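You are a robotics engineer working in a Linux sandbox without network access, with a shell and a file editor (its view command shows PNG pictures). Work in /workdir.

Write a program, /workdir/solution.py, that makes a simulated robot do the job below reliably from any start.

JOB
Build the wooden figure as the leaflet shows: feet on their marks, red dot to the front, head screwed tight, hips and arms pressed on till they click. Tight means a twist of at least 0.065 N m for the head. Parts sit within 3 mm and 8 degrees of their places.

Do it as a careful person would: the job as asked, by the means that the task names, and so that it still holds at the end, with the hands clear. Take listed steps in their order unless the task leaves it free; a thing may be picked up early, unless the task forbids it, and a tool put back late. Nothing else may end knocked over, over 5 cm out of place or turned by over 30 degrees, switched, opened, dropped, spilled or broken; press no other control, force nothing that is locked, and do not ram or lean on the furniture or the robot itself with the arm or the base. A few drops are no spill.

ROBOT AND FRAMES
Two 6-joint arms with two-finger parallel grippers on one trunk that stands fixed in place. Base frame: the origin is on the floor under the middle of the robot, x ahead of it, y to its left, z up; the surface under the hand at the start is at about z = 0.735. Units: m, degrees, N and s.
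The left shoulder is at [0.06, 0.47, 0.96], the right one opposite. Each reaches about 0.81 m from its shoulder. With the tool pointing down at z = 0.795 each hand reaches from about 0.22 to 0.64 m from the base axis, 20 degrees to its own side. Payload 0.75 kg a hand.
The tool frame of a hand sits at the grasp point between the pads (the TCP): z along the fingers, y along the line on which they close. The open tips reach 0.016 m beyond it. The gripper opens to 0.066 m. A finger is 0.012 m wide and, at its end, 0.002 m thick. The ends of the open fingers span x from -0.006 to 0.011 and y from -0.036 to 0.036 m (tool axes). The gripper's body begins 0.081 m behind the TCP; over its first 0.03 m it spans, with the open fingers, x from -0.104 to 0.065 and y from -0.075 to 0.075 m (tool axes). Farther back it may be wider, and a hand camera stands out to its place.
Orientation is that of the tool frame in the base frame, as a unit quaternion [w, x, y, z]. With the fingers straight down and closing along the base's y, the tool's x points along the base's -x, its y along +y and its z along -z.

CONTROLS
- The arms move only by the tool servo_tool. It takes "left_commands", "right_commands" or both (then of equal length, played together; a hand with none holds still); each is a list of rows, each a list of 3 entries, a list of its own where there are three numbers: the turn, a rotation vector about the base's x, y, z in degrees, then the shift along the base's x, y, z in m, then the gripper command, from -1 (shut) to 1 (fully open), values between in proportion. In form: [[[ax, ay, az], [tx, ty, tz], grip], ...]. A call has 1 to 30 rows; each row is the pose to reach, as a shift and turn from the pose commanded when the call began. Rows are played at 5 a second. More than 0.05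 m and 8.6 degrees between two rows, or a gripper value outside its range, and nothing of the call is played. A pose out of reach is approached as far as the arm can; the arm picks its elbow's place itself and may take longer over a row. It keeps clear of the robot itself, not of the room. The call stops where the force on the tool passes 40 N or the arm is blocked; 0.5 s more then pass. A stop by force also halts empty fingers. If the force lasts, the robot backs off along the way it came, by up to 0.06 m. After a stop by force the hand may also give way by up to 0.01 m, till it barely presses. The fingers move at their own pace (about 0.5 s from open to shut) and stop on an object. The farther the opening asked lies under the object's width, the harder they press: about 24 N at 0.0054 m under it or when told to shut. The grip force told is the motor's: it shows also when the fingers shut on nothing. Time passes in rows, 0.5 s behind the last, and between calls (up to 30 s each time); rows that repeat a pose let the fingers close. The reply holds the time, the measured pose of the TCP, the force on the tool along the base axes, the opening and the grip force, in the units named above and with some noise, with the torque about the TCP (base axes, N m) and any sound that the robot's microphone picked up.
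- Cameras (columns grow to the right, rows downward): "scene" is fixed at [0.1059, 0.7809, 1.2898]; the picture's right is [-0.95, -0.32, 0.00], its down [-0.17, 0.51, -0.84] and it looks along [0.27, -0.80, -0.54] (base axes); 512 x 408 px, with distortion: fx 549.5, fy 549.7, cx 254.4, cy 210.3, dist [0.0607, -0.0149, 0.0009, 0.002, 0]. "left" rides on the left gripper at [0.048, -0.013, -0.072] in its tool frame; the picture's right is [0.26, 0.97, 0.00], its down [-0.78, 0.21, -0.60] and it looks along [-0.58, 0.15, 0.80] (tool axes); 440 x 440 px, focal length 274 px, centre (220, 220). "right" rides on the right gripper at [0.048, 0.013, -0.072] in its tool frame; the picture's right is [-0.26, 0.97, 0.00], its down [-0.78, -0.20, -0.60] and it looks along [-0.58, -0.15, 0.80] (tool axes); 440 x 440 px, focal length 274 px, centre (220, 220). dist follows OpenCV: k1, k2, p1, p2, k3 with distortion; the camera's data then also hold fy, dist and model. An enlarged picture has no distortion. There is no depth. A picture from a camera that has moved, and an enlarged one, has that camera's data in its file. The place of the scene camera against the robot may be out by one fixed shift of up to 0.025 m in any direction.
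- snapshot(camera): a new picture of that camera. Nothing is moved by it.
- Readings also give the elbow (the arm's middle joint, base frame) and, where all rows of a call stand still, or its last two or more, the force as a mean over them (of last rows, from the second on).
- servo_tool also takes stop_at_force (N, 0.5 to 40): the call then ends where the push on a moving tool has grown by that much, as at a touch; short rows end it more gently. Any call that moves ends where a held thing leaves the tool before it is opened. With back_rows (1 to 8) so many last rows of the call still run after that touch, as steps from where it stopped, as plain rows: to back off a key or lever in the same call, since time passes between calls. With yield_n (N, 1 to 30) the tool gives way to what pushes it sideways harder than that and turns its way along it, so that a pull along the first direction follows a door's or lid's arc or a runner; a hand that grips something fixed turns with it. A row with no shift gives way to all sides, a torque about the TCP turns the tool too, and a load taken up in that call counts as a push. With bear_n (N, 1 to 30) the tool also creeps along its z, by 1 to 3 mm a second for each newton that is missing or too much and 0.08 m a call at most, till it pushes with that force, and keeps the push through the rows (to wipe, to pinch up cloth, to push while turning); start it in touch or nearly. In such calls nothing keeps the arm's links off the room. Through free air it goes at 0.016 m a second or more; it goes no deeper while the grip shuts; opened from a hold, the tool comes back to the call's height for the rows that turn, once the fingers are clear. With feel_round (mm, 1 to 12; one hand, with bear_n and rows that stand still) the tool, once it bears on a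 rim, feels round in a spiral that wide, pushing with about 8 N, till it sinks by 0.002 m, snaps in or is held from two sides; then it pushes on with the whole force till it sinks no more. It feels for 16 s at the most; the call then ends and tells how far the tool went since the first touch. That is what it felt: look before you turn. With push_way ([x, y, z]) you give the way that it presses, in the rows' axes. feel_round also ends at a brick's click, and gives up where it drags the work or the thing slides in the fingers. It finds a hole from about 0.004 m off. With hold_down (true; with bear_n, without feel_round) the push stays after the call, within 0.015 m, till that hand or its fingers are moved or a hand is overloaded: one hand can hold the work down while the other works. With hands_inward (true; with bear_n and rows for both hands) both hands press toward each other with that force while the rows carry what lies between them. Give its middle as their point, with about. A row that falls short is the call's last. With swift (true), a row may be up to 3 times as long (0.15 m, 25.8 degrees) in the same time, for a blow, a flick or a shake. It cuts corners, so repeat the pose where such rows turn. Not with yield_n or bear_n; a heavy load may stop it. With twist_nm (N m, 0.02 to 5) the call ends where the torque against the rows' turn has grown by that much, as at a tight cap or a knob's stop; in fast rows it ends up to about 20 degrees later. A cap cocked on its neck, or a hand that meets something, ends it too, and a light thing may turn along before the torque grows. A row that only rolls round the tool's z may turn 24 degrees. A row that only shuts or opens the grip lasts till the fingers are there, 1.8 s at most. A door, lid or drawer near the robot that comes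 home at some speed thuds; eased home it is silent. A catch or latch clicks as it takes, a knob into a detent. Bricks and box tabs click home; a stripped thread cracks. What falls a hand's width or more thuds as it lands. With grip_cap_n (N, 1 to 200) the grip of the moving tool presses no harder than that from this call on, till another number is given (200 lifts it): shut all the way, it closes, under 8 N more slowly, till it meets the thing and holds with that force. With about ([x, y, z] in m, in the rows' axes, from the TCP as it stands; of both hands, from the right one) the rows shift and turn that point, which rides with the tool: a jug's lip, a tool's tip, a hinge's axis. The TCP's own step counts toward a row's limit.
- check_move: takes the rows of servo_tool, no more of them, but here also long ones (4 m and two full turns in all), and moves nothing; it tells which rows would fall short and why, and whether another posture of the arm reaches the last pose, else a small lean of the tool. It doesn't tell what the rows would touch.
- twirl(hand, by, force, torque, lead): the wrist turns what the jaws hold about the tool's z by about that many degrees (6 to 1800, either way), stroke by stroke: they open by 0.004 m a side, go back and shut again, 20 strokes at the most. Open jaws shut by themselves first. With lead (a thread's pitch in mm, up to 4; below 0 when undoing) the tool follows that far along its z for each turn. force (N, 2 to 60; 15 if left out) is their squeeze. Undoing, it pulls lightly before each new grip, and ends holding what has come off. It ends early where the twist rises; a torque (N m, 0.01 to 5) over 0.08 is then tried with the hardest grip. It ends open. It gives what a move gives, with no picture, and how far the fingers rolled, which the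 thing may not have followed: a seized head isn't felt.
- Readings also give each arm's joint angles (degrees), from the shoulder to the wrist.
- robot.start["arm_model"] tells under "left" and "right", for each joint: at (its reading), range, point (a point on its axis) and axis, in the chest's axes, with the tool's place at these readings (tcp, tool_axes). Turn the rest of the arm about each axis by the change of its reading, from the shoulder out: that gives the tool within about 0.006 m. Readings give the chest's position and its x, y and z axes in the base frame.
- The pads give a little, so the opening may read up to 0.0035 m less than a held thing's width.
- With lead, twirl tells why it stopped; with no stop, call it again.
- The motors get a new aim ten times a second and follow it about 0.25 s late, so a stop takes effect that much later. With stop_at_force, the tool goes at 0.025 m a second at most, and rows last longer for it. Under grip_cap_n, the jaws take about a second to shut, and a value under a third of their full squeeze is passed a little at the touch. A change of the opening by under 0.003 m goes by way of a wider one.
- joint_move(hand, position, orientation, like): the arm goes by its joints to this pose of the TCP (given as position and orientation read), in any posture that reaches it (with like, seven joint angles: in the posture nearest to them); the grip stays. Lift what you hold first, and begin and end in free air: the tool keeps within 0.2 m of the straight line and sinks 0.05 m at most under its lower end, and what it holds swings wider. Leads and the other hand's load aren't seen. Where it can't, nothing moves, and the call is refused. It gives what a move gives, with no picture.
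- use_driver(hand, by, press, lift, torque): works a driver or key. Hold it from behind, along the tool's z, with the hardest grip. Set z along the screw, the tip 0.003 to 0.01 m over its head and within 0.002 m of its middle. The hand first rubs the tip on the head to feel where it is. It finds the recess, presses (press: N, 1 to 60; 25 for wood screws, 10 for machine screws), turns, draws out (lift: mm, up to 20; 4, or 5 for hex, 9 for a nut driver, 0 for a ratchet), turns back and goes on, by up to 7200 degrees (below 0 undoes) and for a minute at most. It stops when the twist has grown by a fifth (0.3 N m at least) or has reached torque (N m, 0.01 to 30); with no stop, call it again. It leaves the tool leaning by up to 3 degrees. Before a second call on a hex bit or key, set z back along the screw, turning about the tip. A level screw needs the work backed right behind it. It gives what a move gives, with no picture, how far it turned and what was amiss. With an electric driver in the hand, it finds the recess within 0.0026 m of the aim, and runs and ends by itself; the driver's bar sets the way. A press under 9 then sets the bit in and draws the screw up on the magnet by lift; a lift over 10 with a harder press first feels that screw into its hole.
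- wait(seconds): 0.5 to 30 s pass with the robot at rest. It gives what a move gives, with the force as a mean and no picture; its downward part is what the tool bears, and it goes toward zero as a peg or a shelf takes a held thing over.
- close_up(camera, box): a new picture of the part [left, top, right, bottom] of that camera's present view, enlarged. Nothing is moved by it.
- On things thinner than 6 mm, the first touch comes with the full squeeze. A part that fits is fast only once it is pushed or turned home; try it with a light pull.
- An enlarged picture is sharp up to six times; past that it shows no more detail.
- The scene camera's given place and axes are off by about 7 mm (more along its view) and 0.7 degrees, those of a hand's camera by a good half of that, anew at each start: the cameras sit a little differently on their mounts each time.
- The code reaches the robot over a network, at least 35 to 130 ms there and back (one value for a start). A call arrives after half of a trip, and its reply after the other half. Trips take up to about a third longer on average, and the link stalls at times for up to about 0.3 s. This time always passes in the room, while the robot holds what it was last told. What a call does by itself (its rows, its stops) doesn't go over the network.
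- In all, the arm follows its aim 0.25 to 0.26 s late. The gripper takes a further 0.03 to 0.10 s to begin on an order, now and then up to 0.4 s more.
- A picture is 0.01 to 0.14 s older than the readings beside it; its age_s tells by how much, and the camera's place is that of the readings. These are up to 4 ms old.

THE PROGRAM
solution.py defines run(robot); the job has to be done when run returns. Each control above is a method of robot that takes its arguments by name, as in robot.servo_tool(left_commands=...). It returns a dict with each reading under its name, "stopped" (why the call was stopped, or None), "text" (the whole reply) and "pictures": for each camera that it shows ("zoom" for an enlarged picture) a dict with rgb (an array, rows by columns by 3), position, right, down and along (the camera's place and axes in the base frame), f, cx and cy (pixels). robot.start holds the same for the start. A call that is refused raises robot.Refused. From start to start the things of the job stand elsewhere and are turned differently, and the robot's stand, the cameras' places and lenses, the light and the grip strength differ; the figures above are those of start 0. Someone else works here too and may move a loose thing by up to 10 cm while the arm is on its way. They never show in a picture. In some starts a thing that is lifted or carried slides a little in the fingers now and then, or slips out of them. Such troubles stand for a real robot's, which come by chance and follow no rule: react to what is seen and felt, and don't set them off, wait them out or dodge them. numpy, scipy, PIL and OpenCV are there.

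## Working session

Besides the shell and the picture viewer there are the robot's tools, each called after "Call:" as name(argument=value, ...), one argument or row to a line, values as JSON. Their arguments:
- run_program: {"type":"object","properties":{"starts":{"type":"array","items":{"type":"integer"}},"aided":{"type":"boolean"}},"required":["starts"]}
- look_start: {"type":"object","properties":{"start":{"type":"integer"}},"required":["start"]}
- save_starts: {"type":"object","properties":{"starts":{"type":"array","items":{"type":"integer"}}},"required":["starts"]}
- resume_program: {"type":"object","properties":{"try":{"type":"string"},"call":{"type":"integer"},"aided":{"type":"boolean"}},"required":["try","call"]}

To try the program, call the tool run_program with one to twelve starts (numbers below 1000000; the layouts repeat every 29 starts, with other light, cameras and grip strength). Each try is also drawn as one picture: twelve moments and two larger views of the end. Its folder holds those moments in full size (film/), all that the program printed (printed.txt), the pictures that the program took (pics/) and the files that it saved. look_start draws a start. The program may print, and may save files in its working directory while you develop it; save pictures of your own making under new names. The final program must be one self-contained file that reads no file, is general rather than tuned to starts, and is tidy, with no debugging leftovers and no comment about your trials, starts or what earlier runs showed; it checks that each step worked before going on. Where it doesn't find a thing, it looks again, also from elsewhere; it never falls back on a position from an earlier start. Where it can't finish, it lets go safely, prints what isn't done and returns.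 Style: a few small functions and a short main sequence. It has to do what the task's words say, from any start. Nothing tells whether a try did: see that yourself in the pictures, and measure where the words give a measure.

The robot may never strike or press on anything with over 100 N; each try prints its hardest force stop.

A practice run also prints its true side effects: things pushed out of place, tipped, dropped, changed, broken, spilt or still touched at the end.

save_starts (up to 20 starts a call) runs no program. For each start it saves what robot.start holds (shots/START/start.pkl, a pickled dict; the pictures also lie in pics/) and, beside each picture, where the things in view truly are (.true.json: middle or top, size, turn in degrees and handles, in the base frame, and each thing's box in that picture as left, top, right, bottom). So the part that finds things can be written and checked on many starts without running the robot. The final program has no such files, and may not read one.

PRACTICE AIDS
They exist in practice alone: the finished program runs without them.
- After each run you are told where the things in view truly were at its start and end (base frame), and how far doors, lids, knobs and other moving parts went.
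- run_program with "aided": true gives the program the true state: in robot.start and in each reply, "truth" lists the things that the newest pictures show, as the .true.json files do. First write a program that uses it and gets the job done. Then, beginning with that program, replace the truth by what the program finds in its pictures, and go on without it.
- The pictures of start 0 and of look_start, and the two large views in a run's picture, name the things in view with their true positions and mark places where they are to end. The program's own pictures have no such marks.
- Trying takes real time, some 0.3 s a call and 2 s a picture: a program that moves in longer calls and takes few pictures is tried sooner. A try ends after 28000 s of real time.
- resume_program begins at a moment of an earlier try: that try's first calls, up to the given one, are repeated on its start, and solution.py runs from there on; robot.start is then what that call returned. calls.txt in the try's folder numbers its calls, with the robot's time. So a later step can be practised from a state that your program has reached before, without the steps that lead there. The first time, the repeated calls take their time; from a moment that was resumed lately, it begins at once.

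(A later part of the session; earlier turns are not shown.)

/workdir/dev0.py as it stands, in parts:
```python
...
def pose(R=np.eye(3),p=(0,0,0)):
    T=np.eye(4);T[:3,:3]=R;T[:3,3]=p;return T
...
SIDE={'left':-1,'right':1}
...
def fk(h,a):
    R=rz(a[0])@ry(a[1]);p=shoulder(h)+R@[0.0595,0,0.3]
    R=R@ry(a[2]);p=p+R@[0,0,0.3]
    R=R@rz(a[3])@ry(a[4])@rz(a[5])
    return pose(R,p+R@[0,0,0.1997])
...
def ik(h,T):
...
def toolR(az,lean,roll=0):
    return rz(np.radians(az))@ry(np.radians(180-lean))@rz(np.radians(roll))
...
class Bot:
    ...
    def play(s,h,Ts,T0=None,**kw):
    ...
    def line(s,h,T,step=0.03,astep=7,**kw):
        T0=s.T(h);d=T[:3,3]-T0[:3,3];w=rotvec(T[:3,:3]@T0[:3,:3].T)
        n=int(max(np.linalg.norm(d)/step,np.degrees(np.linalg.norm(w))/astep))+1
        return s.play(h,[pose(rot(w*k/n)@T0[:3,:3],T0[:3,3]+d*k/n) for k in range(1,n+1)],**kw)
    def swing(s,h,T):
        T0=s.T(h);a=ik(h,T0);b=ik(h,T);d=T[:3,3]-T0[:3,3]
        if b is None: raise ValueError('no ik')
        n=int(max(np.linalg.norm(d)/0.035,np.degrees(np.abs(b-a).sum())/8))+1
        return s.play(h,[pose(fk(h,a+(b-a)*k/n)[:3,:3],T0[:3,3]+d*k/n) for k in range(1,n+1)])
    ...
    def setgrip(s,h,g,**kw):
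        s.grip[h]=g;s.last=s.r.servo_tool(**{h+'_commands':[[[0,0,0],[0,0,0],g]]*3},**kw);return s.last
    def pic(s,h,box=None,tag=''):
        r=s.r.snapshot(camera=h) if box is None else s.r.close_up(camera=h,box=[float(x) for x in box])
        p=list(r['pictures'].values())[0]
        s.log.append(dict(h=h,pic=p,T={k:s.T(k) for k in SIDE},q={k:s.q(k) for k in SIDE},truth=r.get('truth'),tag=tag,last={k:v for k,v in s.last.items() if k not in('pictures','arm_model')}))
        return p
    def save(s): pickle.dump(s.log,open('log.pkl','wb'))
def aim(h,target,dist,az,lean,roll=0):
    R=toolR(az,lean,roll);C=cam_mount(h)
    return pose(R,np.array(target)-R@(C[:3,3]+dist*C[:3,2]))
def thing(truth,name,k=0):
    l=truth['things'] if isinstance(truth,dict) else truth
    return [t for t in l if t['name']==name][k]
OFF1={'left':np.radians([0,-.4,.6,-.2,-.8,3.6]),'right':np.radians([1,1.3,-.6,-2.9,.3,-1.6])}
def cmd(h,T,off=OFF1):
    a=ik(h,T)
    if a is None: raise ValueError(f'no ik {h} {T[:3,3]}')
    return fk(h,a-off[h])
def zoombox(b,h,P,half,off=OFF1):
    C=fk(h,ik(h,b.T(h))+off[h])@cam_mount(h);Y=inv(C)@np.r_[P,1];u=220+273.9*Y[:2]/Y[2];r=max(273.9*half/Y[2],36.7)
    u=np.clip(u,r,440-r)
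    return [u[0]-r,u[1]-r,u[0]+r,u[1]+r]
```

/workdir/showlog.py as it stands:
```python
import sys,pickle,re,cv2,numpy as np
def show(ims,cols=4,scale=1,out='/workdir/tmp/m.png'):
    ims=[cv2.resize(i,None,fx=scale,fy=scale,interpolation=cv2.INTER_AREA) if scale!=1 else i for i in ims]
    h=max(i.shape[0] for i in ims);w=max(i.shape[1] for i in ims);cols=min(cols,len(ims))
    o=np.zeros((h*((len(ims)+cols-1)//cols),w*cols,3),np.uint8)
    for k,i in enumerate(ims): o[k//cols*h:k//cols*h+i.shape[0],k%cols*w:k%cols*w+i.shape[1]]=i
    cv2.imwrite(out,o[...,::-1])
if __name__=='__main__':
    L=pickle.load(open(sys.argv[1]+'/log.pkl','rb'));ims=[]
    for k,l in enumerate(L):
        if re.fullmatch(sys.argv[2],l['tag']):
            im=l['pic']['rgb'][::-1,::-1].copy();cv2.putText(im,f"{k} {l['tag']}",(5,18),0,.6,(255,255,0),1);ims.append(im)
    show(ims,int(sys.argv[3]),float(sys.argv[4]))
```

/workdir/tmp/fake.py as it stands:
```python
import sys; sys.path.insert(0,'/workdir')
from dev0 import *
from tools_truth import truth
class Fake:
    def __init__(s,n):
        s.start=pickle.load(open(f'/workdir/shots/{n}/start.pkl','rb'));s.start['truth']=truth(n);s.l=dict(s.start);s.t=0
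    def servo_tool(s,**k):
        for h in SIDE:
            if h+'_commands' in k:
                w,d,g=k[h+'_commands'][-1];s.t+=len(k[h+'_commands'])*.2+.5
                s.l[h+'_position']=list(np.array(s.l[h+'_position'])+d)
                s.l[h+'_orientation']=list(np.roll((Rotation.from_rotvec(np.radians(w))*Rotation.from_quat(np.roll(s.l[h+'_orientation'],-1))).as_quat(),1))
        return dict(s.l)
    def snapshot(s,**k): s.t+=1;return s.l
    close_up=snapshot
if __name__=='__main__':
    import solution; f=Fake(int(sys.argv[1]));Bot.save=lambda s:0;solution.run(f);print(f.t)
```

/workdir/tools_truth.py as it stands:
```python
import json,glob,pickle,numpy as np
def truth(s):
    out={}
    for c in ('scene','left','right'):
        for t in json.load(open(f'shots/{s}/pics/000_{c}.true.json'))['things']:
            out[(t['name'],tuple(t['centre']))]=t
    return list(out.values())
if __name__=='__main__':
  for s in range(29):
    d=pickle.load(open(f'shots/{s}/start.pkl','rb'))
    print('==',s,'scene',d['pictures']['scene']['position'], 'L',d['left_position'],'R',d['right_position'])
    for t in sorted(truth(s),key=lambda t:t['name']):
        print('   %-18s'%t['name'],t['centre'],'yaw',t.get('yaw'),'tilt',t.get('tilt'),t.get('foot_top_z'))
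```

View /workdir/tmp/m.png

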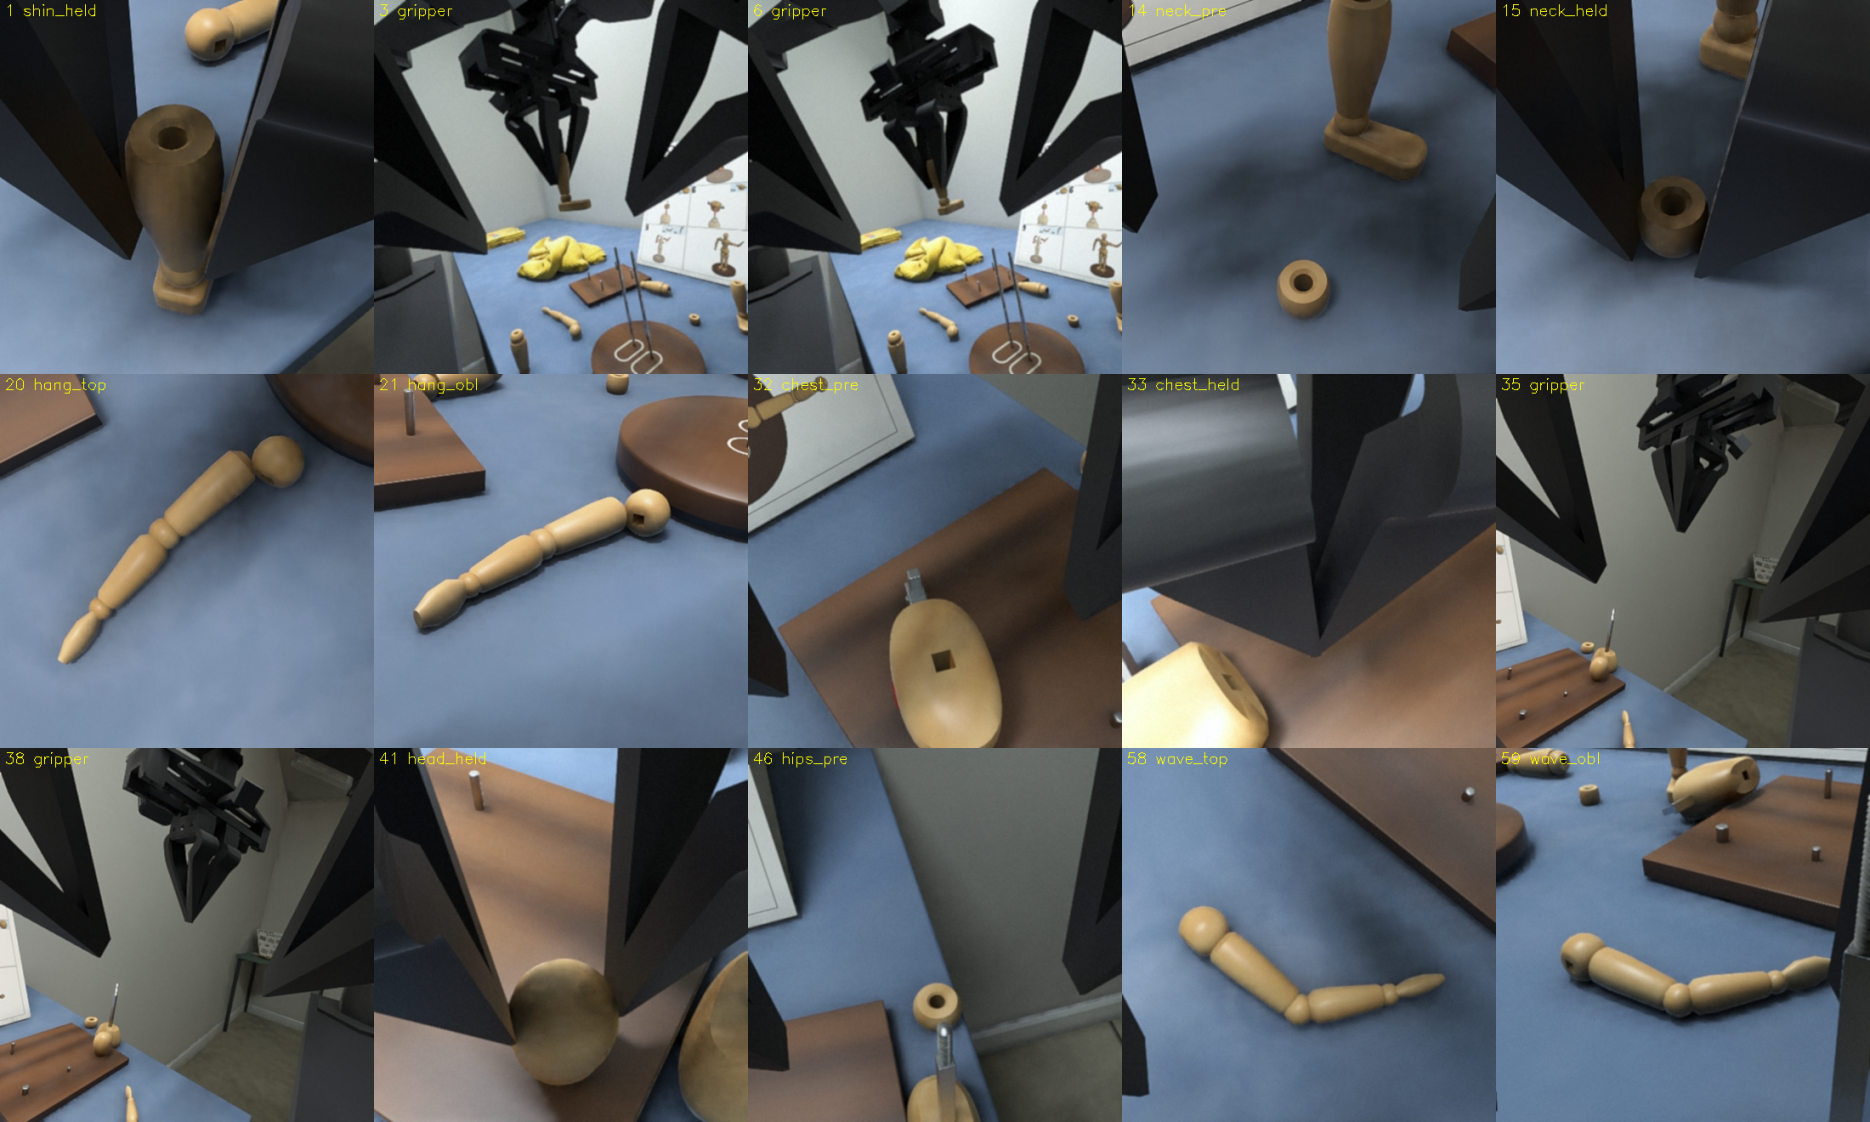

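```bash
cd /workdir
cat > solution.py <<'E'
import sys,os; sys.path.insert(0,'/workdir')
from dev0 import *
def run(robot):
    b=Bot(robot);h='left'
    T=pose(toolR(-45,25),[0.38,0.12,0.95]);b.swing(h,T);b.line(h,T)
    A=lambda:np.degrees(ik(h,b.T(h)))
    for w in (0.5,1,3): 
        b.last=robot.wait(seconds=w);print('wait',w,A(),b.last[h+'_contact_force'])
    a0=ik(h,T);q0=A();cur=T
    def to(da,rows=1):
        nonlocal cur
        N=fk(h,a0+np.radians(da));b.play(h,[N]*rows,T0=cur);cur=N
    for k in [0.2,0.4,0.6,.8,1,1.5,2,1.8,1.6,1.4,1.2,1,.8,.6,.4,0,-.5,-1,-.8,-.6,-.4,-.2,0,.2,.4,.6,1,1.5]:
        to(np.ones(6)*k);print('%.1f'%k,np.round(A()-q0,2),np.round(A()-q0-k,2),b.last[h+'_contact_force'],b.last[h+'_moment'])
    for w in (0.5,1,3): 
        b.last=robot.wait(seconds=w);print('wait',w,np.round(A()-q0,2))
    for k,rows in [(0,1),(1.5,1),(0,3),(1.5,3),(0,1),(-1.5,1),(0,1)]:
        to(np.ones(6)*k,rows);print('%.1f'%k,rows,np.round(A()-q0-k,2))
    for rep in range(4):
        k=[0,.3,-.2,.1][rep]
        seq=[fk(h,a0+np.radians(np.ones(6)*(k+x))) for x in (1,1,-.75,-.75,.5,.5,-.3,-.3,.15,.15,0,0)]
        b.play(h,seq,T0=cur);cur=seq[-1];print('dither',k,np.round(A()-q0-k,2))
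    print(b.last['text'])
E
```

```text
(no output)
```

Call:
run_program(
  starts=[2],
)

```text
start 2: the program ran to its end; ended at 58 s after 47 calls; force stops 0; side effects: none; picture: runs/008_start2/film.png
truly, at the start (base frame, m): figure base middle [0.422, 0.091, 0.807], turned -88.0 degrees; shin with foot middle [0.443, 0.265, 0.775], turned -104.0 degrees; thigh middle [0.52, 0.129, 0.763], turned -163.0 degrees; shin with foot middle [0.53, 0.047, 0.763], turned 118.0 degrees; thigh middle [0.452, 0.34, 0.763], turned -113.0 degrees; waist ball middle [0.24, -0.083, 0.742], turned -110.0 degrees; chest piece middle [0.329, -0.172, 0.756], turned 11.0 degrees; neck middle [0.323, 0.157, 0.74], turned 47.0 degrees; hips with spine middle [0.514, -0.023, 0.798], turned 9.0 degrees; head middle [0.438, -0.148, 0.764], turned -28.0 degrees; hanging arm middle [0.293, 0.25, 0.742], turned -159.0 degrees; waving arm middle [0.324, -0.081, 0.742], turned -113.0 degrees; trunk parts board middle [0.475, -0.082, 0.749], turned -93.0 degrees; leg parts board middle [0.449, 0.232, 0.751], turned -81.0 degrees; leaflet middle [0.673, 0.032, 0.868], turned -90.0 degrees
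truly, at the end (base frame, m): figure base middle [0.422, 0.091, 0.807], turned -88.0 degrees; shin with foot middle [0.443, 0.265, 0.775], turned -104.0 degrees; thigh middle [0.52, 0.129, 0.763], turned -163.0 degrees; shin with foot middle [0.53, 0.047, 0.763], turned 118.0 degrees; thigh middle [0.452, 0.34, 0.763], turned -113.0 degrees; waist ball middle [0.24, -0.083, 0.742], turned -110.0 degrees; chest piece middle [0.329, -0.172, 0.756], turned 11.0 degrees; neck middle [0.323, 0.157, 0.74], turned 47.0 degrees; hips with spine middle [0.514, -0.023, 0.798], turned 9.0 degrees; head middle [0.438, -0.148, 0.764], turned -28.0 degrees; hanging arm middle [0.293, 0.25, 0.742], turned -159.0 degrees; waving arm middle [0.324, -0.081, 0.742], turned -113.0 degrees; leg parts board middle [0.449, 0.232, 0.751], turned -81.0 degrees; trunk parts board middle [0.475, -0.082, 0.749], turned -93.0 degrees; leaflet middle [0.673, 0.032, 0.868], turned -90.0 degrees; yellow t-shirt middle [0.452, 0.469, 0.761], its own corners (two of the hem, then the upper outer ends) [[0.47, 0.461, 0.736], [0.436, 0.519, 0.736], [0.414, 0.556, 0.74], [0.519, 0.396, 0.736]], the middle of its top edge [0.452, 0.584, 0.736], 24% lying open
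03, 0.0]
-0.6 [-0.92 -0.92 -0.61 -0.6  -0.72 -0.6 ] [-0.32 -0.32 -0.01 -0.   -0.12  0.  ] [1.9, -2.2, -1.1] [-0.06, -0.13, 0.03]
-0.4 [-0.68 -0.95 -0.59 -0.49 -0.49 -0.57] [-0.28 -0.55 -0.19 -0.09 -0.09 -0.17] [3.1, -3.7, -0.9] [-0.13, -0.04, 0.03]
-0.2 [-0.51 -0.95 -0.28 -0.15 -0.49 -0.39] [-0.31 -0.75 -0.08  0.05 -0.29 -0.19] [2.9, -4.0, 0.9] [0.07, 0.15, 0.03]
0.0 [-0.15 -0.98 -0.17 -0.18 -0.49  0.25] [-0.15 -0.98 -0.17 -0.18 -0.49  0.25] [0.6, -3.0, 1.3] [0.02, -0.1, -0.02]
0.2 [-0.01 -0.91  0.13  0.09 -0.08  0.3 ] [-0.21 -1.11 -0.07 -0.11 -0.28  0.1 ] [1.5, -1.7, 1.9] [-0.1, 0.0, 0.04]
0.4 [ 0.09 -0.9   0.38  0.39  0.2   0.29] [-0.31 -1.3  -0.02 -0.01 -0.2  -0.11] [0.2, -1.1, 1.0] [-0.13, -0.02, 0.0]
0.6 [ 0.19 -0.96  0.71  0.67  0.17  0.32] [-0.41 -1.56  0.11  0.07 -0.43 -0.28] [0.2, -0.8, 2.1] [-0.16, -0.04, 0.04]
1.0 [ 0.83 -0.56  0.9   0.68  1.01  1.25] [-0.17 -1.56 -0.1  -0.32  0.01  0.25] [0.0, -0.3, 1.7] [-0.09, -0.1, 0.03]
1.5 [ 1.   -0.17  1.6   1.67  1.2   1.1 ] [-0.5  -1.67  0.1   0.17 -0.3  -0.4 ] [0.1, -0.6, 2.1] [-0.13, -0.03, 0.06]
wait 0.5 [ 1.02 -0.15  1.7   1.72  1.25  1.15]
wait 1 [ 1.04 -0.11  1.72  1.65  1.29  1.22]
wait 3 [ 1.12 -0.07  1.83  1.54  1.24  1.36]
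0.0 1 [-0.32 -0.31  1.1   0.76 -0.03 -0.61]
1.5 1 [-0.19 -1.76  0.59 -0.21 -0.28 -0.07]
0.0 3 [-0.15 -0.49  1.03  0.38  0.09 -0.31]
1.5 3 [-0.26 -1.89  0.66 -0.04 -0.45 -0.2 ]
0.0 1 [-0.16 -0.39  0.88  0.39  0.39 -0.32]
-1.5 1 [ 0.07 -0.16  1.35  0.36 -0.32 -0.29]
0.0 1 [-0.08 -1.63  0.29 -0.18 -0.45 -0.05]
dither 0 [ 0.09 -0.93  0.81 -0.15 -0.3   0.21]
dither 0.3 [-0.07 -0.8   0.16  0.11  0.18 -0.19]
dither -0.2 [-0.28 -0.45 -0.14  0.6   0.04 -0.63]
dither 0.1 [-0.13 -0.45 -0.28  0.    0.22 -0.03]
time_s: 57.5
left_position: [0.3811, 0.1209, 0.9527]
left_orientation: [0.202, 0.375, 0.901, -0.083]
left_contact_force: [1.9, -2.1, -0.1]
left_moment: [-0.13, -0.08, 0.01]
left_grip_width: 0.0659
left_gripper_force: 0.1
left_joint angles: [47.9, 10.0, 0.0, 101.8, -1.9, 43.0, 3.7]
left_elbow: [0.134, 0.388, 1.2449]
right_position: [0.36, -0.2111, 1.0083]
right_orientation: [-0.005, -0.001, 1.0, -0.005]
right_contact_force: [-1.5, -0.7, 0.4]
right_moment: [-0.01, 0.05, 0.02]
right_grip_width: 0.0659
right_gripper_force: 0.2
right_joint angles: [40.8, 8.2, 0.0, 89.5, 0.0, 83.2, 40.7]
right_elbow: [0.1368, -0.403, 1.2481]
left joints allow a turn about the tool's z of: [180.0, -170.0]
chest position: [0.0, 0.0001, 0.96]
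chest axes: [[1.0, 0.0, 0.0], [0.0, 1.0, 0.0], [0.0, 0.0, 1.0]]
```

```bash
cd /workdir; d=$(ls -d runs/* | tail -1); head -46 $d/printed.txt
```

```text
wait 0.5 [-47.861   10.5334 101.8725   1.7099  42.719   -3.9288] [4.5, -5.4, -0.9]
wait 1 [-47.8864  10.4503 101.9796   1.8     42.5955  -4.009 ] [4.1, -4.6, -0.7]
wait 3 [-47.8973  10.3847 102.007    1.7707  42.6419  -3.8932] [4.3, -4.4, -0.8]
0.2 [ 0.03 -0.05  0.24 -0.01 -0.19  0.03] [-0.17 -0.25  0.04 -0.21 -0.39 -0.17] [4.6, -5.4, -1.6] [-0.12, -0.12, -0.01]
0.4 [ 0.11 -0.02  0.53  0.4   0.05  0.08] [-0.29 -0.42  0.13  0.   -0.35 -0.32] [4.4, -5.3, -0.9] [-0.11, -0.04, 0.04]
0.6 [ 0.37 -0.07  0.82  0.59  0.06  0.34] [-0.23 -0.67  0.22 -0.01 -0.54 -0.26] [4.7, -3.5, 0.1] [-0.09, 0.01, 0.02]
0.8 [ 0.52 -0.05  0.9   0.96  0.51  0.49] [-0.28 -0.85  0.1   0.16 -0.29 -0.31] [1.6, -2.8, 1.4] [-0.04, -0.09, 0.0]
1.0 [ 0.92 -0.1   1.28  0.8   0.49  1.31] [-0.08 -1.1   0.28 -0.2  -0.51  0.31] [2.5, -3.0, 1.0] [-0.01, -0.06, -0.03]
1.5 [ 1.46 -0.03  1.9   0.98  0.95  1.8 ] [-0.04 -1.53  0.4  -0.52 -0.55  0.3 ] [2.0, -1.6, 1.6] [-0.05, -0.02, 0.01]
2.0 [1.75 0.28 2.1  1.84 1.8  1.87] [-0.25 -1.72  0.1  -0.16 -0.2  -0.13] [0.4, -0.8, 2.1] [-0.17, -0.03, 0.05]
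1.8 [1.73 0.3  2.14 1.94 1.92 1.76] [-0.07 -1.5   0.34  0.14  0.12 -0.04] [-0.3, 0.1, 0.3] [0.04, 0.09, 0.03]
1.6 [1.75 0.36 2.03 1.35 2.03 2.12] [ 0.15 -1.24  0.43 -0.25  0.43  0.52] [-4.6, 2.8, 0.0] [0.13, 0.04, 0.0]
1.4 [1.73 0.42 1.71 1.11 1.93 2.03] [ 0.33 -0.98  0.31 -0.29  0.53  0.63] [-3.7, 3.5, -1.5] [0.15, 0.07, -0.01]
1.2 [1.34 0.36 1.74 1.28 1.57 1.32] [ 0.14 -0.84  0.54  0.08  0.37  0.12] [-1.3, 2.0, -1.6] [0.02, 0.12, 0.03]
1.0 [1.22 0.33 1.73 1.21 1.05 1.12] [ 0.22 -0.67  0.73  0.21  0.05  0.12] [-1.5, 1.3, -2.7] [-0.06, -0.11, -0.03]
0.8 [1.04 0.27 1.43 0.86 1.   1.09] [ 0.24 -0.53  0.63  0.06  0.2   0.29] [-0.9, 0.0, -0.8] [0.1, 0.02, -0.02]
0.6 [0.82 0.22 1.4  0.78 0.38 0.8 ] [ 0.22 -0.38  0.8   0.18 -0.22  0.2 ] [1.9, -2.0, -3.0] [0.14, 0.06, -0.03]
0.4 [0.5  0.22 1.32 0.61 0.19 0.52] [ 0.1  -0.18  0.92  0.21 -0.21  0.12] [1.1, -0.2, -3.3] [0.13, 0.04, -0.02]
0.0 [ 0.18 -0.06  0.72  0.19  0.22  0.13] [ 0.18 -0.06  0.72  0.19  0.22  0.13] [0.6, -1.3, -3.2] [0.14, 0.04, -0.02]
-0.5 [-0.53 -0.52  0.24 -0.13 -0.54 -0.63] [-0.03 -0.02  0.74  0.37 -0.04 -0.13] [1.2, -1.2, -2.8] [0.14, 0.03, -0.01]
-1.0 [-1.14 -0.84 -0.57 -0.51 -0.88 -1.14] [-0.14  0.16  0.43  0.49  0.12 -0.14] [0.7, -0.7, -3.4] [0.11, 0.06, 0.01]
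-0.8 [-1.12 -0.95 -0.55 -0.72 -0.85 -0.84] [-0.32 -0.15  0.25  0.08 -0.05 -0.04] [1.1, -1.7, -3.2] [-0.16, -0.03, 0.0]
-0.6 [-0.92 -0.92 -0.61 -0.6  -0.72 -0.6 ] [-0.32 -0.32 -0.01 -0.   -0.12  0.  ] [1.9, -2.2, -1.1] [-0.06, -0.13, 0.03]
-0.4 [-0.68 -0.95 -0.59 -0.49 -0.49 -0.57] [-0.28 -0.55 -0.19 -0.09 -0.09 -0.17] [3.1, -3.7, -0.9] [-0.13, -0.04, 0.03]
-0.2 [-0.51 -0.95 -0.28 -0.15 -0.49 -0.39] [-0.31 -0.75 -0.08  0.05 -0.29 -0.19] [2.9, -4.0, 0.9] [0.07, 0.15, 0.03]
0.0 [-0.15 -0.98 -0.17 -0.18 -0.49  0.25] [-0.15 -0.98 -0.17 -0.18 -0.49  0.25] [0.6, -3.0, 1.3] [0.02, -0.1, -0.02]
0.2 [-0.01 -0.91  0.13  0.09 -0.08  0.3 ] [-0.21 -1.11 -0.07 -0.11 -0.28  0.1 ] [1.5, -1.7, 1.9] [-0.1, 0.0, 0.04]
0.4 [ 0.09 -0.9   0.38  0.39  0.2   0.29] [-0.31 -1.3  -0.02 -0.01 -0.2  -0.11] [0.2, -1.1, 1.0] [-0.13, -0.02, 0.0]
0.6 [ 0.19 -0.96  0.71  0.67  0.17  0.32] [-0.41 -1.56  0.11  0.07 -0.43 -0.28] [0.2, -0.8, 2.1] [-0.16, -0.04, 0.04]
1.0 [ 0.83 -0.56  0.9   0.68  1.01  1.25] [-0.17 -1.56 -0.1  -0.32  0.01  0.25] [0.0, -0.3, 1.7] [-0.09, -0.1, 0.03]
1.5 [ 1.   -0.17  1.6   1.67  1.2   1.1 ] [-0.5  -1.67  0.1   0.17 -0.3  -0.4 ] [0.1, -0.6, 2.1] [-0.13, -0.03, 0.06]
wait 0.5 [ 1.02 -0.15  1.7   1.72  1.25  1.15]
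wait 1 [ 1.04 -0.11  1.72  1.65  1.29  1.22]
wait 3 [ 1.12 -0.07  1.83  1.54  1.24  1.36]
0.0 1 [-0.32 -0.31  1.1   0.76 -0.03 -0.61]
1.5 1 [-0.19 -1.76  0.59 -0.21 -0.28 -0.07]
0.0 3 [-0.15 -0.49  1.03  0.38  0.09 -0.31]
1.5 3 [-0.26 -1.89  0.66 -0.04 -0.45 -0.2 ]
0.0 1 [-0.16 -0.39  0.88  0.39  0.39 -0.32]
-1.5 1 [ 0.07 -0.16  1.35  0.36 -0.32 -0.29]
0.0 1 [-0.08 -1.63  0.29 -0.18 -0.45 -0.05]
dither 0 [ 0.09 -0.93  0.81 -0.15 -0.3   0.21]
dither 0.3 [-0.07 -0.8   0.16  0.11  0.18 -0.19]
dither -0.2 [-0.28 -0.45 -0.14  0.6   0.04 -0.63]
dither 0.1 [-0.13 -0.45 -0.28  0.    0.22 -0.03]
time_s: 57.5
```

```bash
cd /workdir
cat > solution.py <<'E'
import sys,os; sys.path.insert(0,'/workdir')
from dev0 import *
Z={'left':np.zeros(6),'right':np.zeros(6)}
def run(robot):
    b=Bot(robot);tr=robot.start['truth']
    B=np.array(thing(tr,'figure base')['centre'])
    one=abs(B[0]-.361)+abs(B[1]-.087)<.002
    off=OFF1 if one else Z
    def go(h,T,n=0):
        C=cmd(h,T,off);b.swing(h,C)
        for i in range(n): b.line(h,C)
    park=lambda h:go(h,pose(toolR(30*SIDE[h],20),[0.3,-0.38*SIDE[h],1.0]))
    def view(h,P,dist,az,lean,half,tag,base=False):
        T=aim(h,P,dist,az,lean)
        if ik(h,T) is None: print('skip',tag,az,lean);return
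        M=b.T(h)
        if M[2,3]<0.9 or T[2,3]<0.9:
            b.line(h,pose(M[:3,:3],[*M[:2,3],max(.92,M[2,3])]));U=pose(T[:3,:3],[*T[:2,3],max(.92,T[2,3])])
            if ik(h,U) is not None: go(h,U)
        go(h,T);b.pic(h,zoombox(b,h,P,half,off),tag);b.pic(h,None,tag+'_wide')
    park('right');park('left')
    if one:
        P=np.array([0.3,0.12,0.98])
        for az,g in((-20,1),(-110,1),(-110,-1),(70,-1)):
            b.grip['left']=g;go('left',pose(toolR(az,0),P-[0,0,.04]),1);go('right',aim('right',P+[0,0,.01],.36,70,52),0)
            b.pic('right',zoombox(b,'right',P+[0,0,.02],.13),'grip');b.pic('right',zoombox(b,'right',P+[0,0,-.02],.05),'gripz')
        b.grip['left']=1;park('right');park('left')
        for az,lean in((-120,25),(-50,25),(-50,-25)): view('left',[0.325,0.236,0.742],.24,az,lean,.07,'hang')
        view('left',[0.244,0.182,0.763],.25,-80,37,.04,'thigh');view('left',[0.465,0.09,0.74],.25,-70,30,.02,'neck')
        park('left')
        for az,lean in((129,37),(60,37),(60,-20)): view('right',[0.25,0.01,0.763],.25,az,lean,.04,'shin')
        for az,lean in((67,35),(20,35),(67,-10)): view('right',[0.463,-0.043,0.768],.25,az,lean,.05,'chest')
        for az,lean in((90,37),(10,37),(45,-20)): view('right',[0.456,-0.18,0.786],.28,az,lean,.065,'hips');b.pic('right',zoombox(b,'right',[0.456,-0.18,0.753],.03),'hipsz');b.pic('right',zoombox(b,'right',[0.456,-0.18,0.82],.03),'hipst')
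        view('right',[0.515,-0.192,0.742],.25,70,37,.02,'waist');view('right',[0.424,-0.137,0.764],.22,50,40,.02,'head')
        for az,lean in((100,25),(30,25),(45,-30)): view('right',[0.333,-0.082,0.742],.24,az,lean,.07,'wave')
        park('right')
        yaw=thing(b.log[-1]['truth']+tr,'figure base')
        b.pic('scene');t=thing(b.log[-1]['truth'],'figure base');print(t)
        G=pose(toolR(t['yaw']+90,0),[*t['centre'][:2],.86])
        go('left',pose(G[:3,:3],G[:3,3]+[0,0,.06]),2);b.line('left',cmd('left',G));b.setgrip('left',-1);print(b.last['left_grip_width'],robot.wait(seconds=.5)['left_contact_force'])
        b.line('left',cmd('left',pose(G[:3,:3],G[:3,3]+[0,0,.06])));print(robot.wait(seconds=.5)['left_contact_force']);b.pic('scene',None,'lift');print(thing(b.log[-1]['truth'],'figure base'))
        G=pose(toolR(t['yaw']+0,0),[.34,.02,.86])
        go('left',pose(G[:3,:3],G[:3,3]+[0,0,.06]),1);b.line('left',cmd('left',G),step=.01);b.setgrip('left',1);b.line('left',cmd('left',pose(G[:3,:3],G[:3,3]+[0,0,.06])));park('left')
    else:
        for name,half in(('hips with spine',.035),('chest piece',.05)):
            t=thing(tr,name);P=np.array(t['centre']);print(t)
            if t['tilt']<30: continue
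            for az,lean in((100,25),(60,25),(20,25),(45,-10)):
                view('right',P,.27,az,lean,.06,name[:4])
            park('right')
            for az,lean in((-90,20),(-50,20)): view('left',P,.33,az,lean,.06,name[:4])
            park('left')
    b.save()
E
python3 tmp/fake.py 12 2>&1 | tail -5; sed -i "s/s.t+=1;return s.l/s.t+=1;return s.l\n    wait=snapshot/" tmp/fake.py;  python3 tmp/fake.py 1 2>&1 | tail -12
```

```text
                   ~~~~~~~^^^^^
  File "/workdir/dev0.py", line 64, in swing
    n=int(max(np.linalg.norm(d)/0.035,np.degrees(np.abs(b-a).sum())/8))+1
                                                        ~^~
TypeError: unsupported operand type(s) for -: 'float' and 'NoneType'
{'name': 'figure base', 'centre': [0.361, 0.087, 0.807], 'size': [0.124, 0.124, 0.144], 'yaw': -90.0, 'tilt': 0, 'foot_top_z': [0.735, 0.879], 'box': [376, 0, 440, 106]}
0.066 [-0.1, 0.0, 0.9]
[-0.1, 0.0, 0.9]
{'name': 'figure base', 'centre': [0.361, 0.087, 0.807], 'size': [0.124, 0.124, 0.144], 'yaw': -90.0, 'tilt': 0, 'foot_top_z': [0.735, 0.879], 'box': [376, 0, 440, 106]}
371.7
```

```bash
cd /workdir; sed -i 's/b.line(h,pose(M\[:3,:3\],\[\*M\[:2,3\],max(.92,M\[2,3\])\]));U=/V=pose(M[:3,:3],[*M[:2,3],max(.92,M[2,3])])\n            if ik(h,V) is not None: b.line(h,V)\n            U=/' solution.py;  python3 tmp/fake.py 12 2>&1 | tail -5;python3 tmp/fake.py 1 2>&1 | grep skip; python3 tmp/fake.py 0 2>&1 | tail -3
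```

```text
skip hips 45 -10
skip hips -90 20
{'name': 'chest piece', 'centre': [0.566, -0.021, 0.748], 'size': [0.079, 0.029, 0.042], 'yaw': -66.0, 'tilt': 81, 'foot_top_z': [0.731, 0.765], 'box': [315, 195, 350, 229]}
skip ches 45 -10
126.49999999999999
skip hips 45 -10
{'name': 'chest piece', 'centre': [0.435, 0.061, 0.756], 'size': [0.079, 0.029, 0.042], 'yaw': 104.0, 'tilt': 0, 'foot_top_z': [0.735, 0.777], 'box': [297, 114, 369, 153]}
69.4
```

Call:
run_program(
  starts=[1,12],
  aided=true,
)

```text
start 1: the program ran to its end; ended at 342 s after 162 calls; force stops 0; side effects: none; picture: runs/009_start1/film.png
truly, at the start (base frame, m): figure base middle [0.361, 0.087, 0.807], turned -90.0 degrees; shin with foot middle [0.25, 0.01, 0.763], turned 39.0 degrees; thigh middle [0.498, 0.183, 0.744], turned -170.0 degrees; shin with foot middle [0.5, 0.044, 0.763], turned -58.0 degrees; thigh middle [0.244, 0.182, 0.763], turned 180.0 degrees; waist ball middle [0.515, -0.192, 0.742], turned 179.0 degrees; chest piece middle [0.463, -0.043, 0.768], turned 157.0 degrees; neck middle [0.465, 0.09, 0.74], turned -36.0 degrees; hips with spine middle [0.456, -0.18, 0.786], turned 180.0 degrees; head middle [0.424, -0.137, 0.764], turned -90.0 degrees; hanging arm middle [0.325, 0.236, 0.742], turned -158.0 degrees; waving arm middle [0.333, -0.082, 0.742], turned -96.0 degrees; leg parts board middle [0.46, 0.266, 0.751], turned -99.0 degrees; trunk parts board middle [0.46, -0.087, 0.749], turned -90.0 degrees; leaflet middle [0.679, 0.087, 0.868], turned -86.0 degrees; yellow t-shirt middle [0.452, 0.469, 0.761], its own corners (two of the hem, then the upper outer ends) [[0.47, 0.461, 0.736], [0.436, 0.519, 0.736], [0.414, 0.556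, 0.74], [0.519, 0.396, 0.736]], the middle of its top edge [0.452, 0.584, 0.736], 24% lying open
truly, at the end (base frame, m): figure base middle [0.339, 0.014, 0.811], turned -178.0 degrees; shin with foot middle [0.25, 0.01, 0.763], turned 39.0 degrees; thigh middle [0.498, 0.183, 0.744], turned -170.0 degrees; shin with foot middle [0.5, 0.044, 0.763], turned -58.0 degrees; waist ball middle [0.515, -0.192, 0.742], turned 179.0 degrees; chest piece middle [0.463, -0.043, 0.768], turned 158.0 degrees; neck middle [0.465, 0.09, 0.74], turned -36.0 degrees; hips with spine middle [0.456, -0.18, 0.786], turned 180.0 degrees; head middle [0.424, -0.137, 0.764], turned -90.0 degrees; hanging arm middle [0.325, 0.236, 0.742], turned -158.0 degrees; waving arm middle [0.333, -0.084, 0.742], turned -94.0 degrees; yellow t-shirt middle [0.452, 0.469, 0.761], its own corners (two of the hem, then the upper outer ends) [[0.47, 0.461, 0.736], [0.436, 0.519, 0.736], [0.414, 0.556, 0.74], [0.519, 0.396, 0.736]], the middle of its top edge [0.452, 0.584, 0.736], 24% lying open; leg parts board middle [0.46, 0.266, 0.751], turned -99.0 degrees; trunk parts board middle [0.46, -0.087, 0.749], turned -90.0 degrees
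{'name': 'figure base', 'centre': [0.361, 0.087, 0.807], 'size': [0.124, 0.124, 0.144], 'yaw': -90.0, 'tilt': 0, 'foot_top_z': [0.735, 0.879]}
0.0296 [-1.4, 1.2, 7.5]
[0.7, -1.0, -10.0]
{'name': 'figure base', 'centre': [0.355, 0.095, 0.829], 'size': [0.124, 0.124, 0.144], 'yaw': -90.0, 'tilt': 3, 'foot_top_z': [0.751, 0.906]}

start 12: the program ran to its end; ended at 113 s after 53 calls; force stops 0; side effects: none; picture: runs/009_start12/film.png
truly, at the start (base frame, m): figure base middle [0.372, 0.081, 0.807], turned -93.0 degrees; shin with foot middle [0.27, 0.042, 0.763], turned 24.0 degrees; thigh middle [0.512, 0.317, 0.763], turned 93.0 degrees; shin with foot middle [0.509, 0.111, 0.763], turned 29.0 degrees; thigh middle [0.421, 0.315, 0.763], turned -44.0 degrees; waist ball middle [0.344, -0.166, 0.742], turned 34.0 degrees; chest piece middle [0.566, -0.021, 0.748], turned -66.0 degrees; neck middle [0.51, 0.055, 0.74], turned -21.0 degrees; hips with spine middle [0.638, -0.139, 0.744], turned -77.0 degrees; head middle [0.448, -0.156, 0.764], turned -86.0 degrees; hanging arm middle [0.297, 0.214, 0.742], turned -180.0 degrees; waving arm middle [0.331, -0.064, 0.742], turned -120.0 degrees; leg parts board middle [0.46, 0.235, 0.751], turned -90.0 degrees; trunk parts board middle [0.48, -0.103, 0.749], turned -86.0 degrees; leaflet middle [0.696, 0.116, 0.868], turned -90.0 degrees; yellow t-shirt middle [0.452, 0.469, 0.761], its own corners (two of the hem, then the upper outer ends) [[0.47, 0.461, 0.736], [0.436, 0.519, 0.736], [0.414, 0.556, 0.74], [0.519, 0.396, 0.736]], the middle of its top edge [0.452, 0.584, 0.736], 24% lying open
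truly, at the end (base frame, m): figure base middle [0.373, 0.089, 0.807], turned -85.0 degrees; thigh middle [0.512, 0.317, 0.763], turned 93.0 degrees; shin with foot middle [0.509, 0.111, 0.763], turned 29.0 degrees; thigh middle [0.421, 0.315, 0.763], turned -44.0 degrees; waist ball middle [0.344, -0.166, 0.742], turned 34.0 degrees; chest piece middle [0.566, -0.021, 0.748], turned -66.0 degrees; neck middle [0.51, 0.055, 0.74], turned -21.0 degrees; hips with spine middle [0.638, -0.139, 0.744], turned -77.0 degrees; head middle [0.448, -0.156, 0.764], turned -86.0 degrees; hanging arm middle [0.297, 0.214, 0.742], turned -180.0 degrees; waving arm middle [0.331, -0.064, 0.742], turned -120.0 degrees; yellow t-shirt middle [0.452, 0.469, 0.761], its own corners (two of the hem, then the upper outer ends) [[0.47, 0.461, 0.736], [0.436, 0.519, 0.736], [0.414, 0.556, 0.74], [0.519, 0.396, 0.736]], the middle of its top edge [0.452, 0.584, 0.736], 24% lying open; leg parts board middle [0.46, 0.235, 0.751], turned -90.0 degrees; trunk parts board middle [0.48, -0.103, 0.749], turned -86.0 degrees
{'name': 'hips with spine', 'centre': [0.638, -0.139, 0.744], 'size': [0.048, 0.028, 0.103], 'yaw': -77.0, 'tilt': 98, 'foot_top_z': [0.723, 0.764]}
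skip hips 45 -10
skip hips -90 20
{'name': 'chest piece', 'centre': [0.566, -0.021, 0.748], 'size': [0.079, 0.029, 0.042], 'yaw': -66.0, 'tilt': 81, 'foot_top_z': [0.731, 0.765]}
skip ches 45 -10
```

```bash
cd /workdir; python3 - <<'E'
import pickle
L=pickle.load(open('runs/009_start1/log.pkl','rb'))
l=L[-1];print(l['last']['left_position'],l['last']['left_orientation'],l['last']['left_grip_width'])
E
python3 showlog.py runs/009_start1 '(grip|gripz)' 4 1
```

```text
[0.3595, 0.0928, 0.8943] [-0.015, -0.032, 0.999, 0.02] 0.0295
```

View /workdir/tmp/m.png

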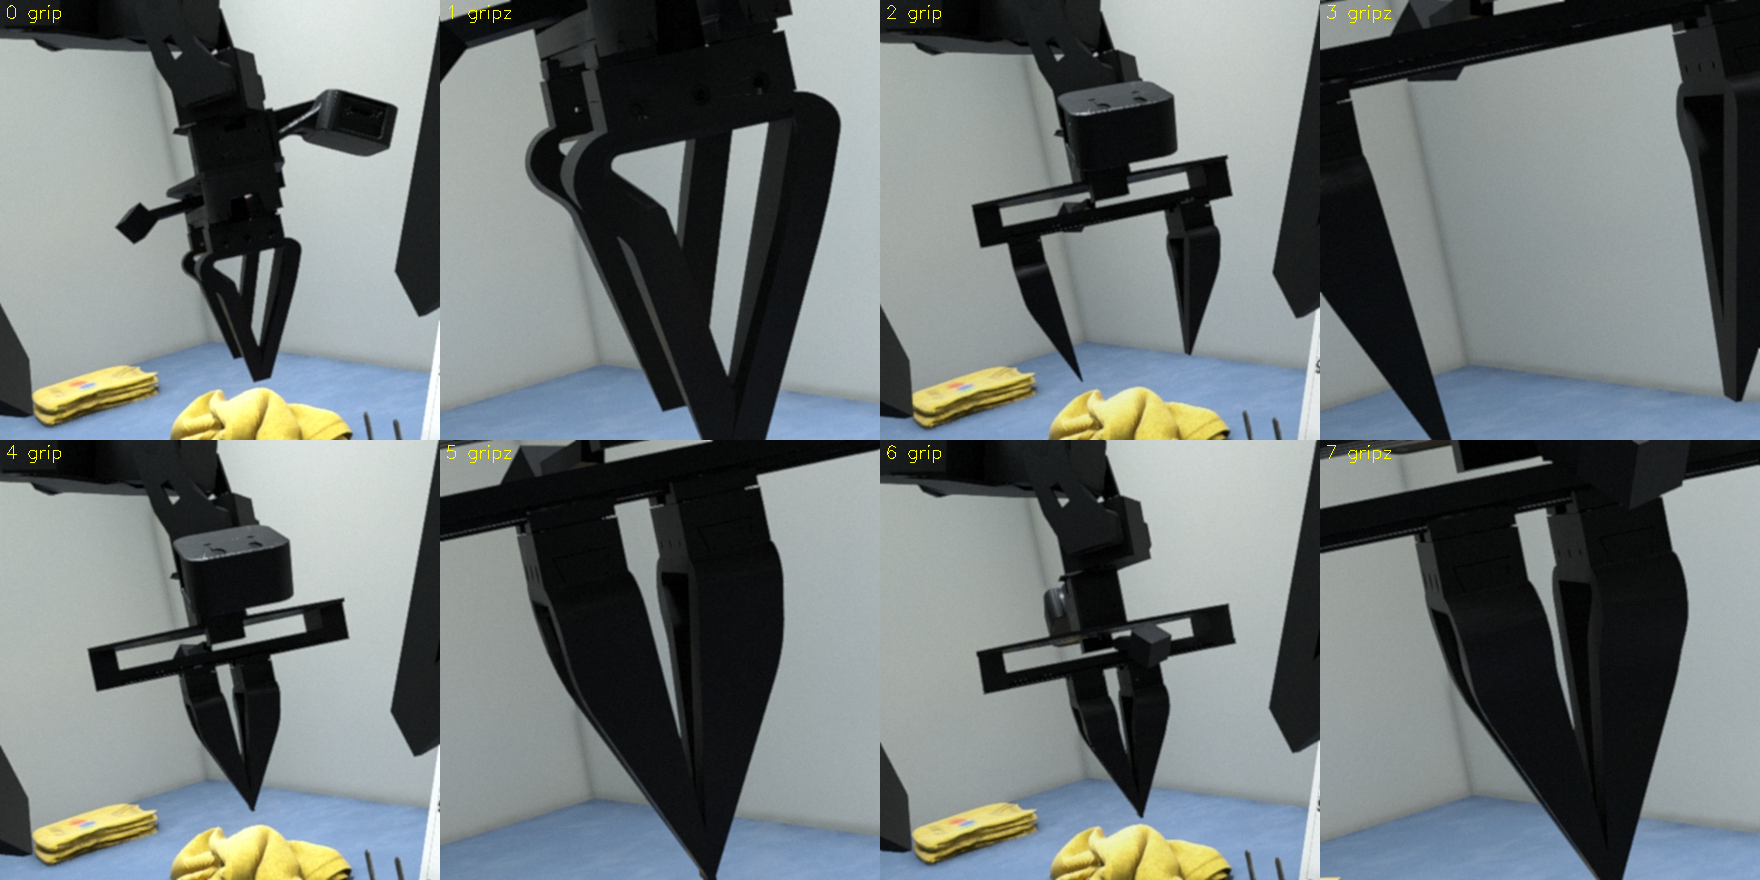

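```bash
cd /workdir; python3 - <<'E'
import pickle,numpy as np
for run in ('007_start1','006_start8','009_start12','009_start1'):
    L=pickle.load(open(f'runs/{run}/log.pkl','rb'));last={}
    for k,l in enumerate(L):
        for t in l['truth']:
            if t['name'] in('figure base','chest piece','trunk parts board'):
                v=(t['centre'],t['yaw'],t['tilt'])
                if t['name'] in last and last[t['name']][0]!=v: print(run,k,l['tag'],'t',l['last']['time_s'],t['name'],last[t['name']],'->',v,'L',l['T']['left'][:3,3].round(3),'R',l['T']['right'][:3,3].round(3))
                last[t['name']]=(v,k,l['last']['time_s'])
E
python3 showlog.py runs/009_start1 '(hang|wave|shin|thigh|neck|chest|hips.?|waist|head)' 7 0.62
```

```text
007_start1 20 hang_top t 190.6 figure base (([0.361, 0.087, 0.807], -90.0, 0), 19, 164.7) -> ([0.343, 0.113, 0.807], -61.0, 0) L [0.3   0.237 0.867] R [ 0.293 -0.297  1.009]
007_start1 33 chest_held t 226.8 chest piece (([0.463, -0.043, 0.768], 157.0, 0), 32, 223.4) -> ([0.479, 0.001, 0.754], 179.0, 117) L [0.301 0.299 1.001] R [ 0.468 -0.039  0.806]
007_start1 42 head_0 t 304.7 chest piece (([0.479, 0.001, 0.754], 179.0, 117), 41, 296.2) -> ([0.479, 0.0, 0.753], 179.0, 113) L [0.231 0.032 0.956] R [ 0.302 -0.086  0.975]
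007_start1 42 head_0 t 304.7 trunk parts board (([0.46, -0.087, 0.749], -90.0, 0), 41, 296.2) -> ([0.456, -0.09, 0.749], -92.0, 0) L [0.231 0.032 0.956] R [ 0.302 -0.086  0.975]
006_start8 2  t 21.3 figure base (([0.393, 0.034, 0.807], -84.0, 0), 1, 13.5) -> ([0.423, 0.077, 0.807], -87.0, 0) L [0.297 0.114 0.842] R [ 0.35  -0.33   1.052]
009_start1 53 lift t 325.9 figure base (([0.361, 0.087, 0.807], -90.0, 0), 52, 312.7) -> ([0.355, 0.095, 0.829], -90.0, 3) L [0.36  0.093 0.894] R [ 0.297 -0.377  1.   ]
```

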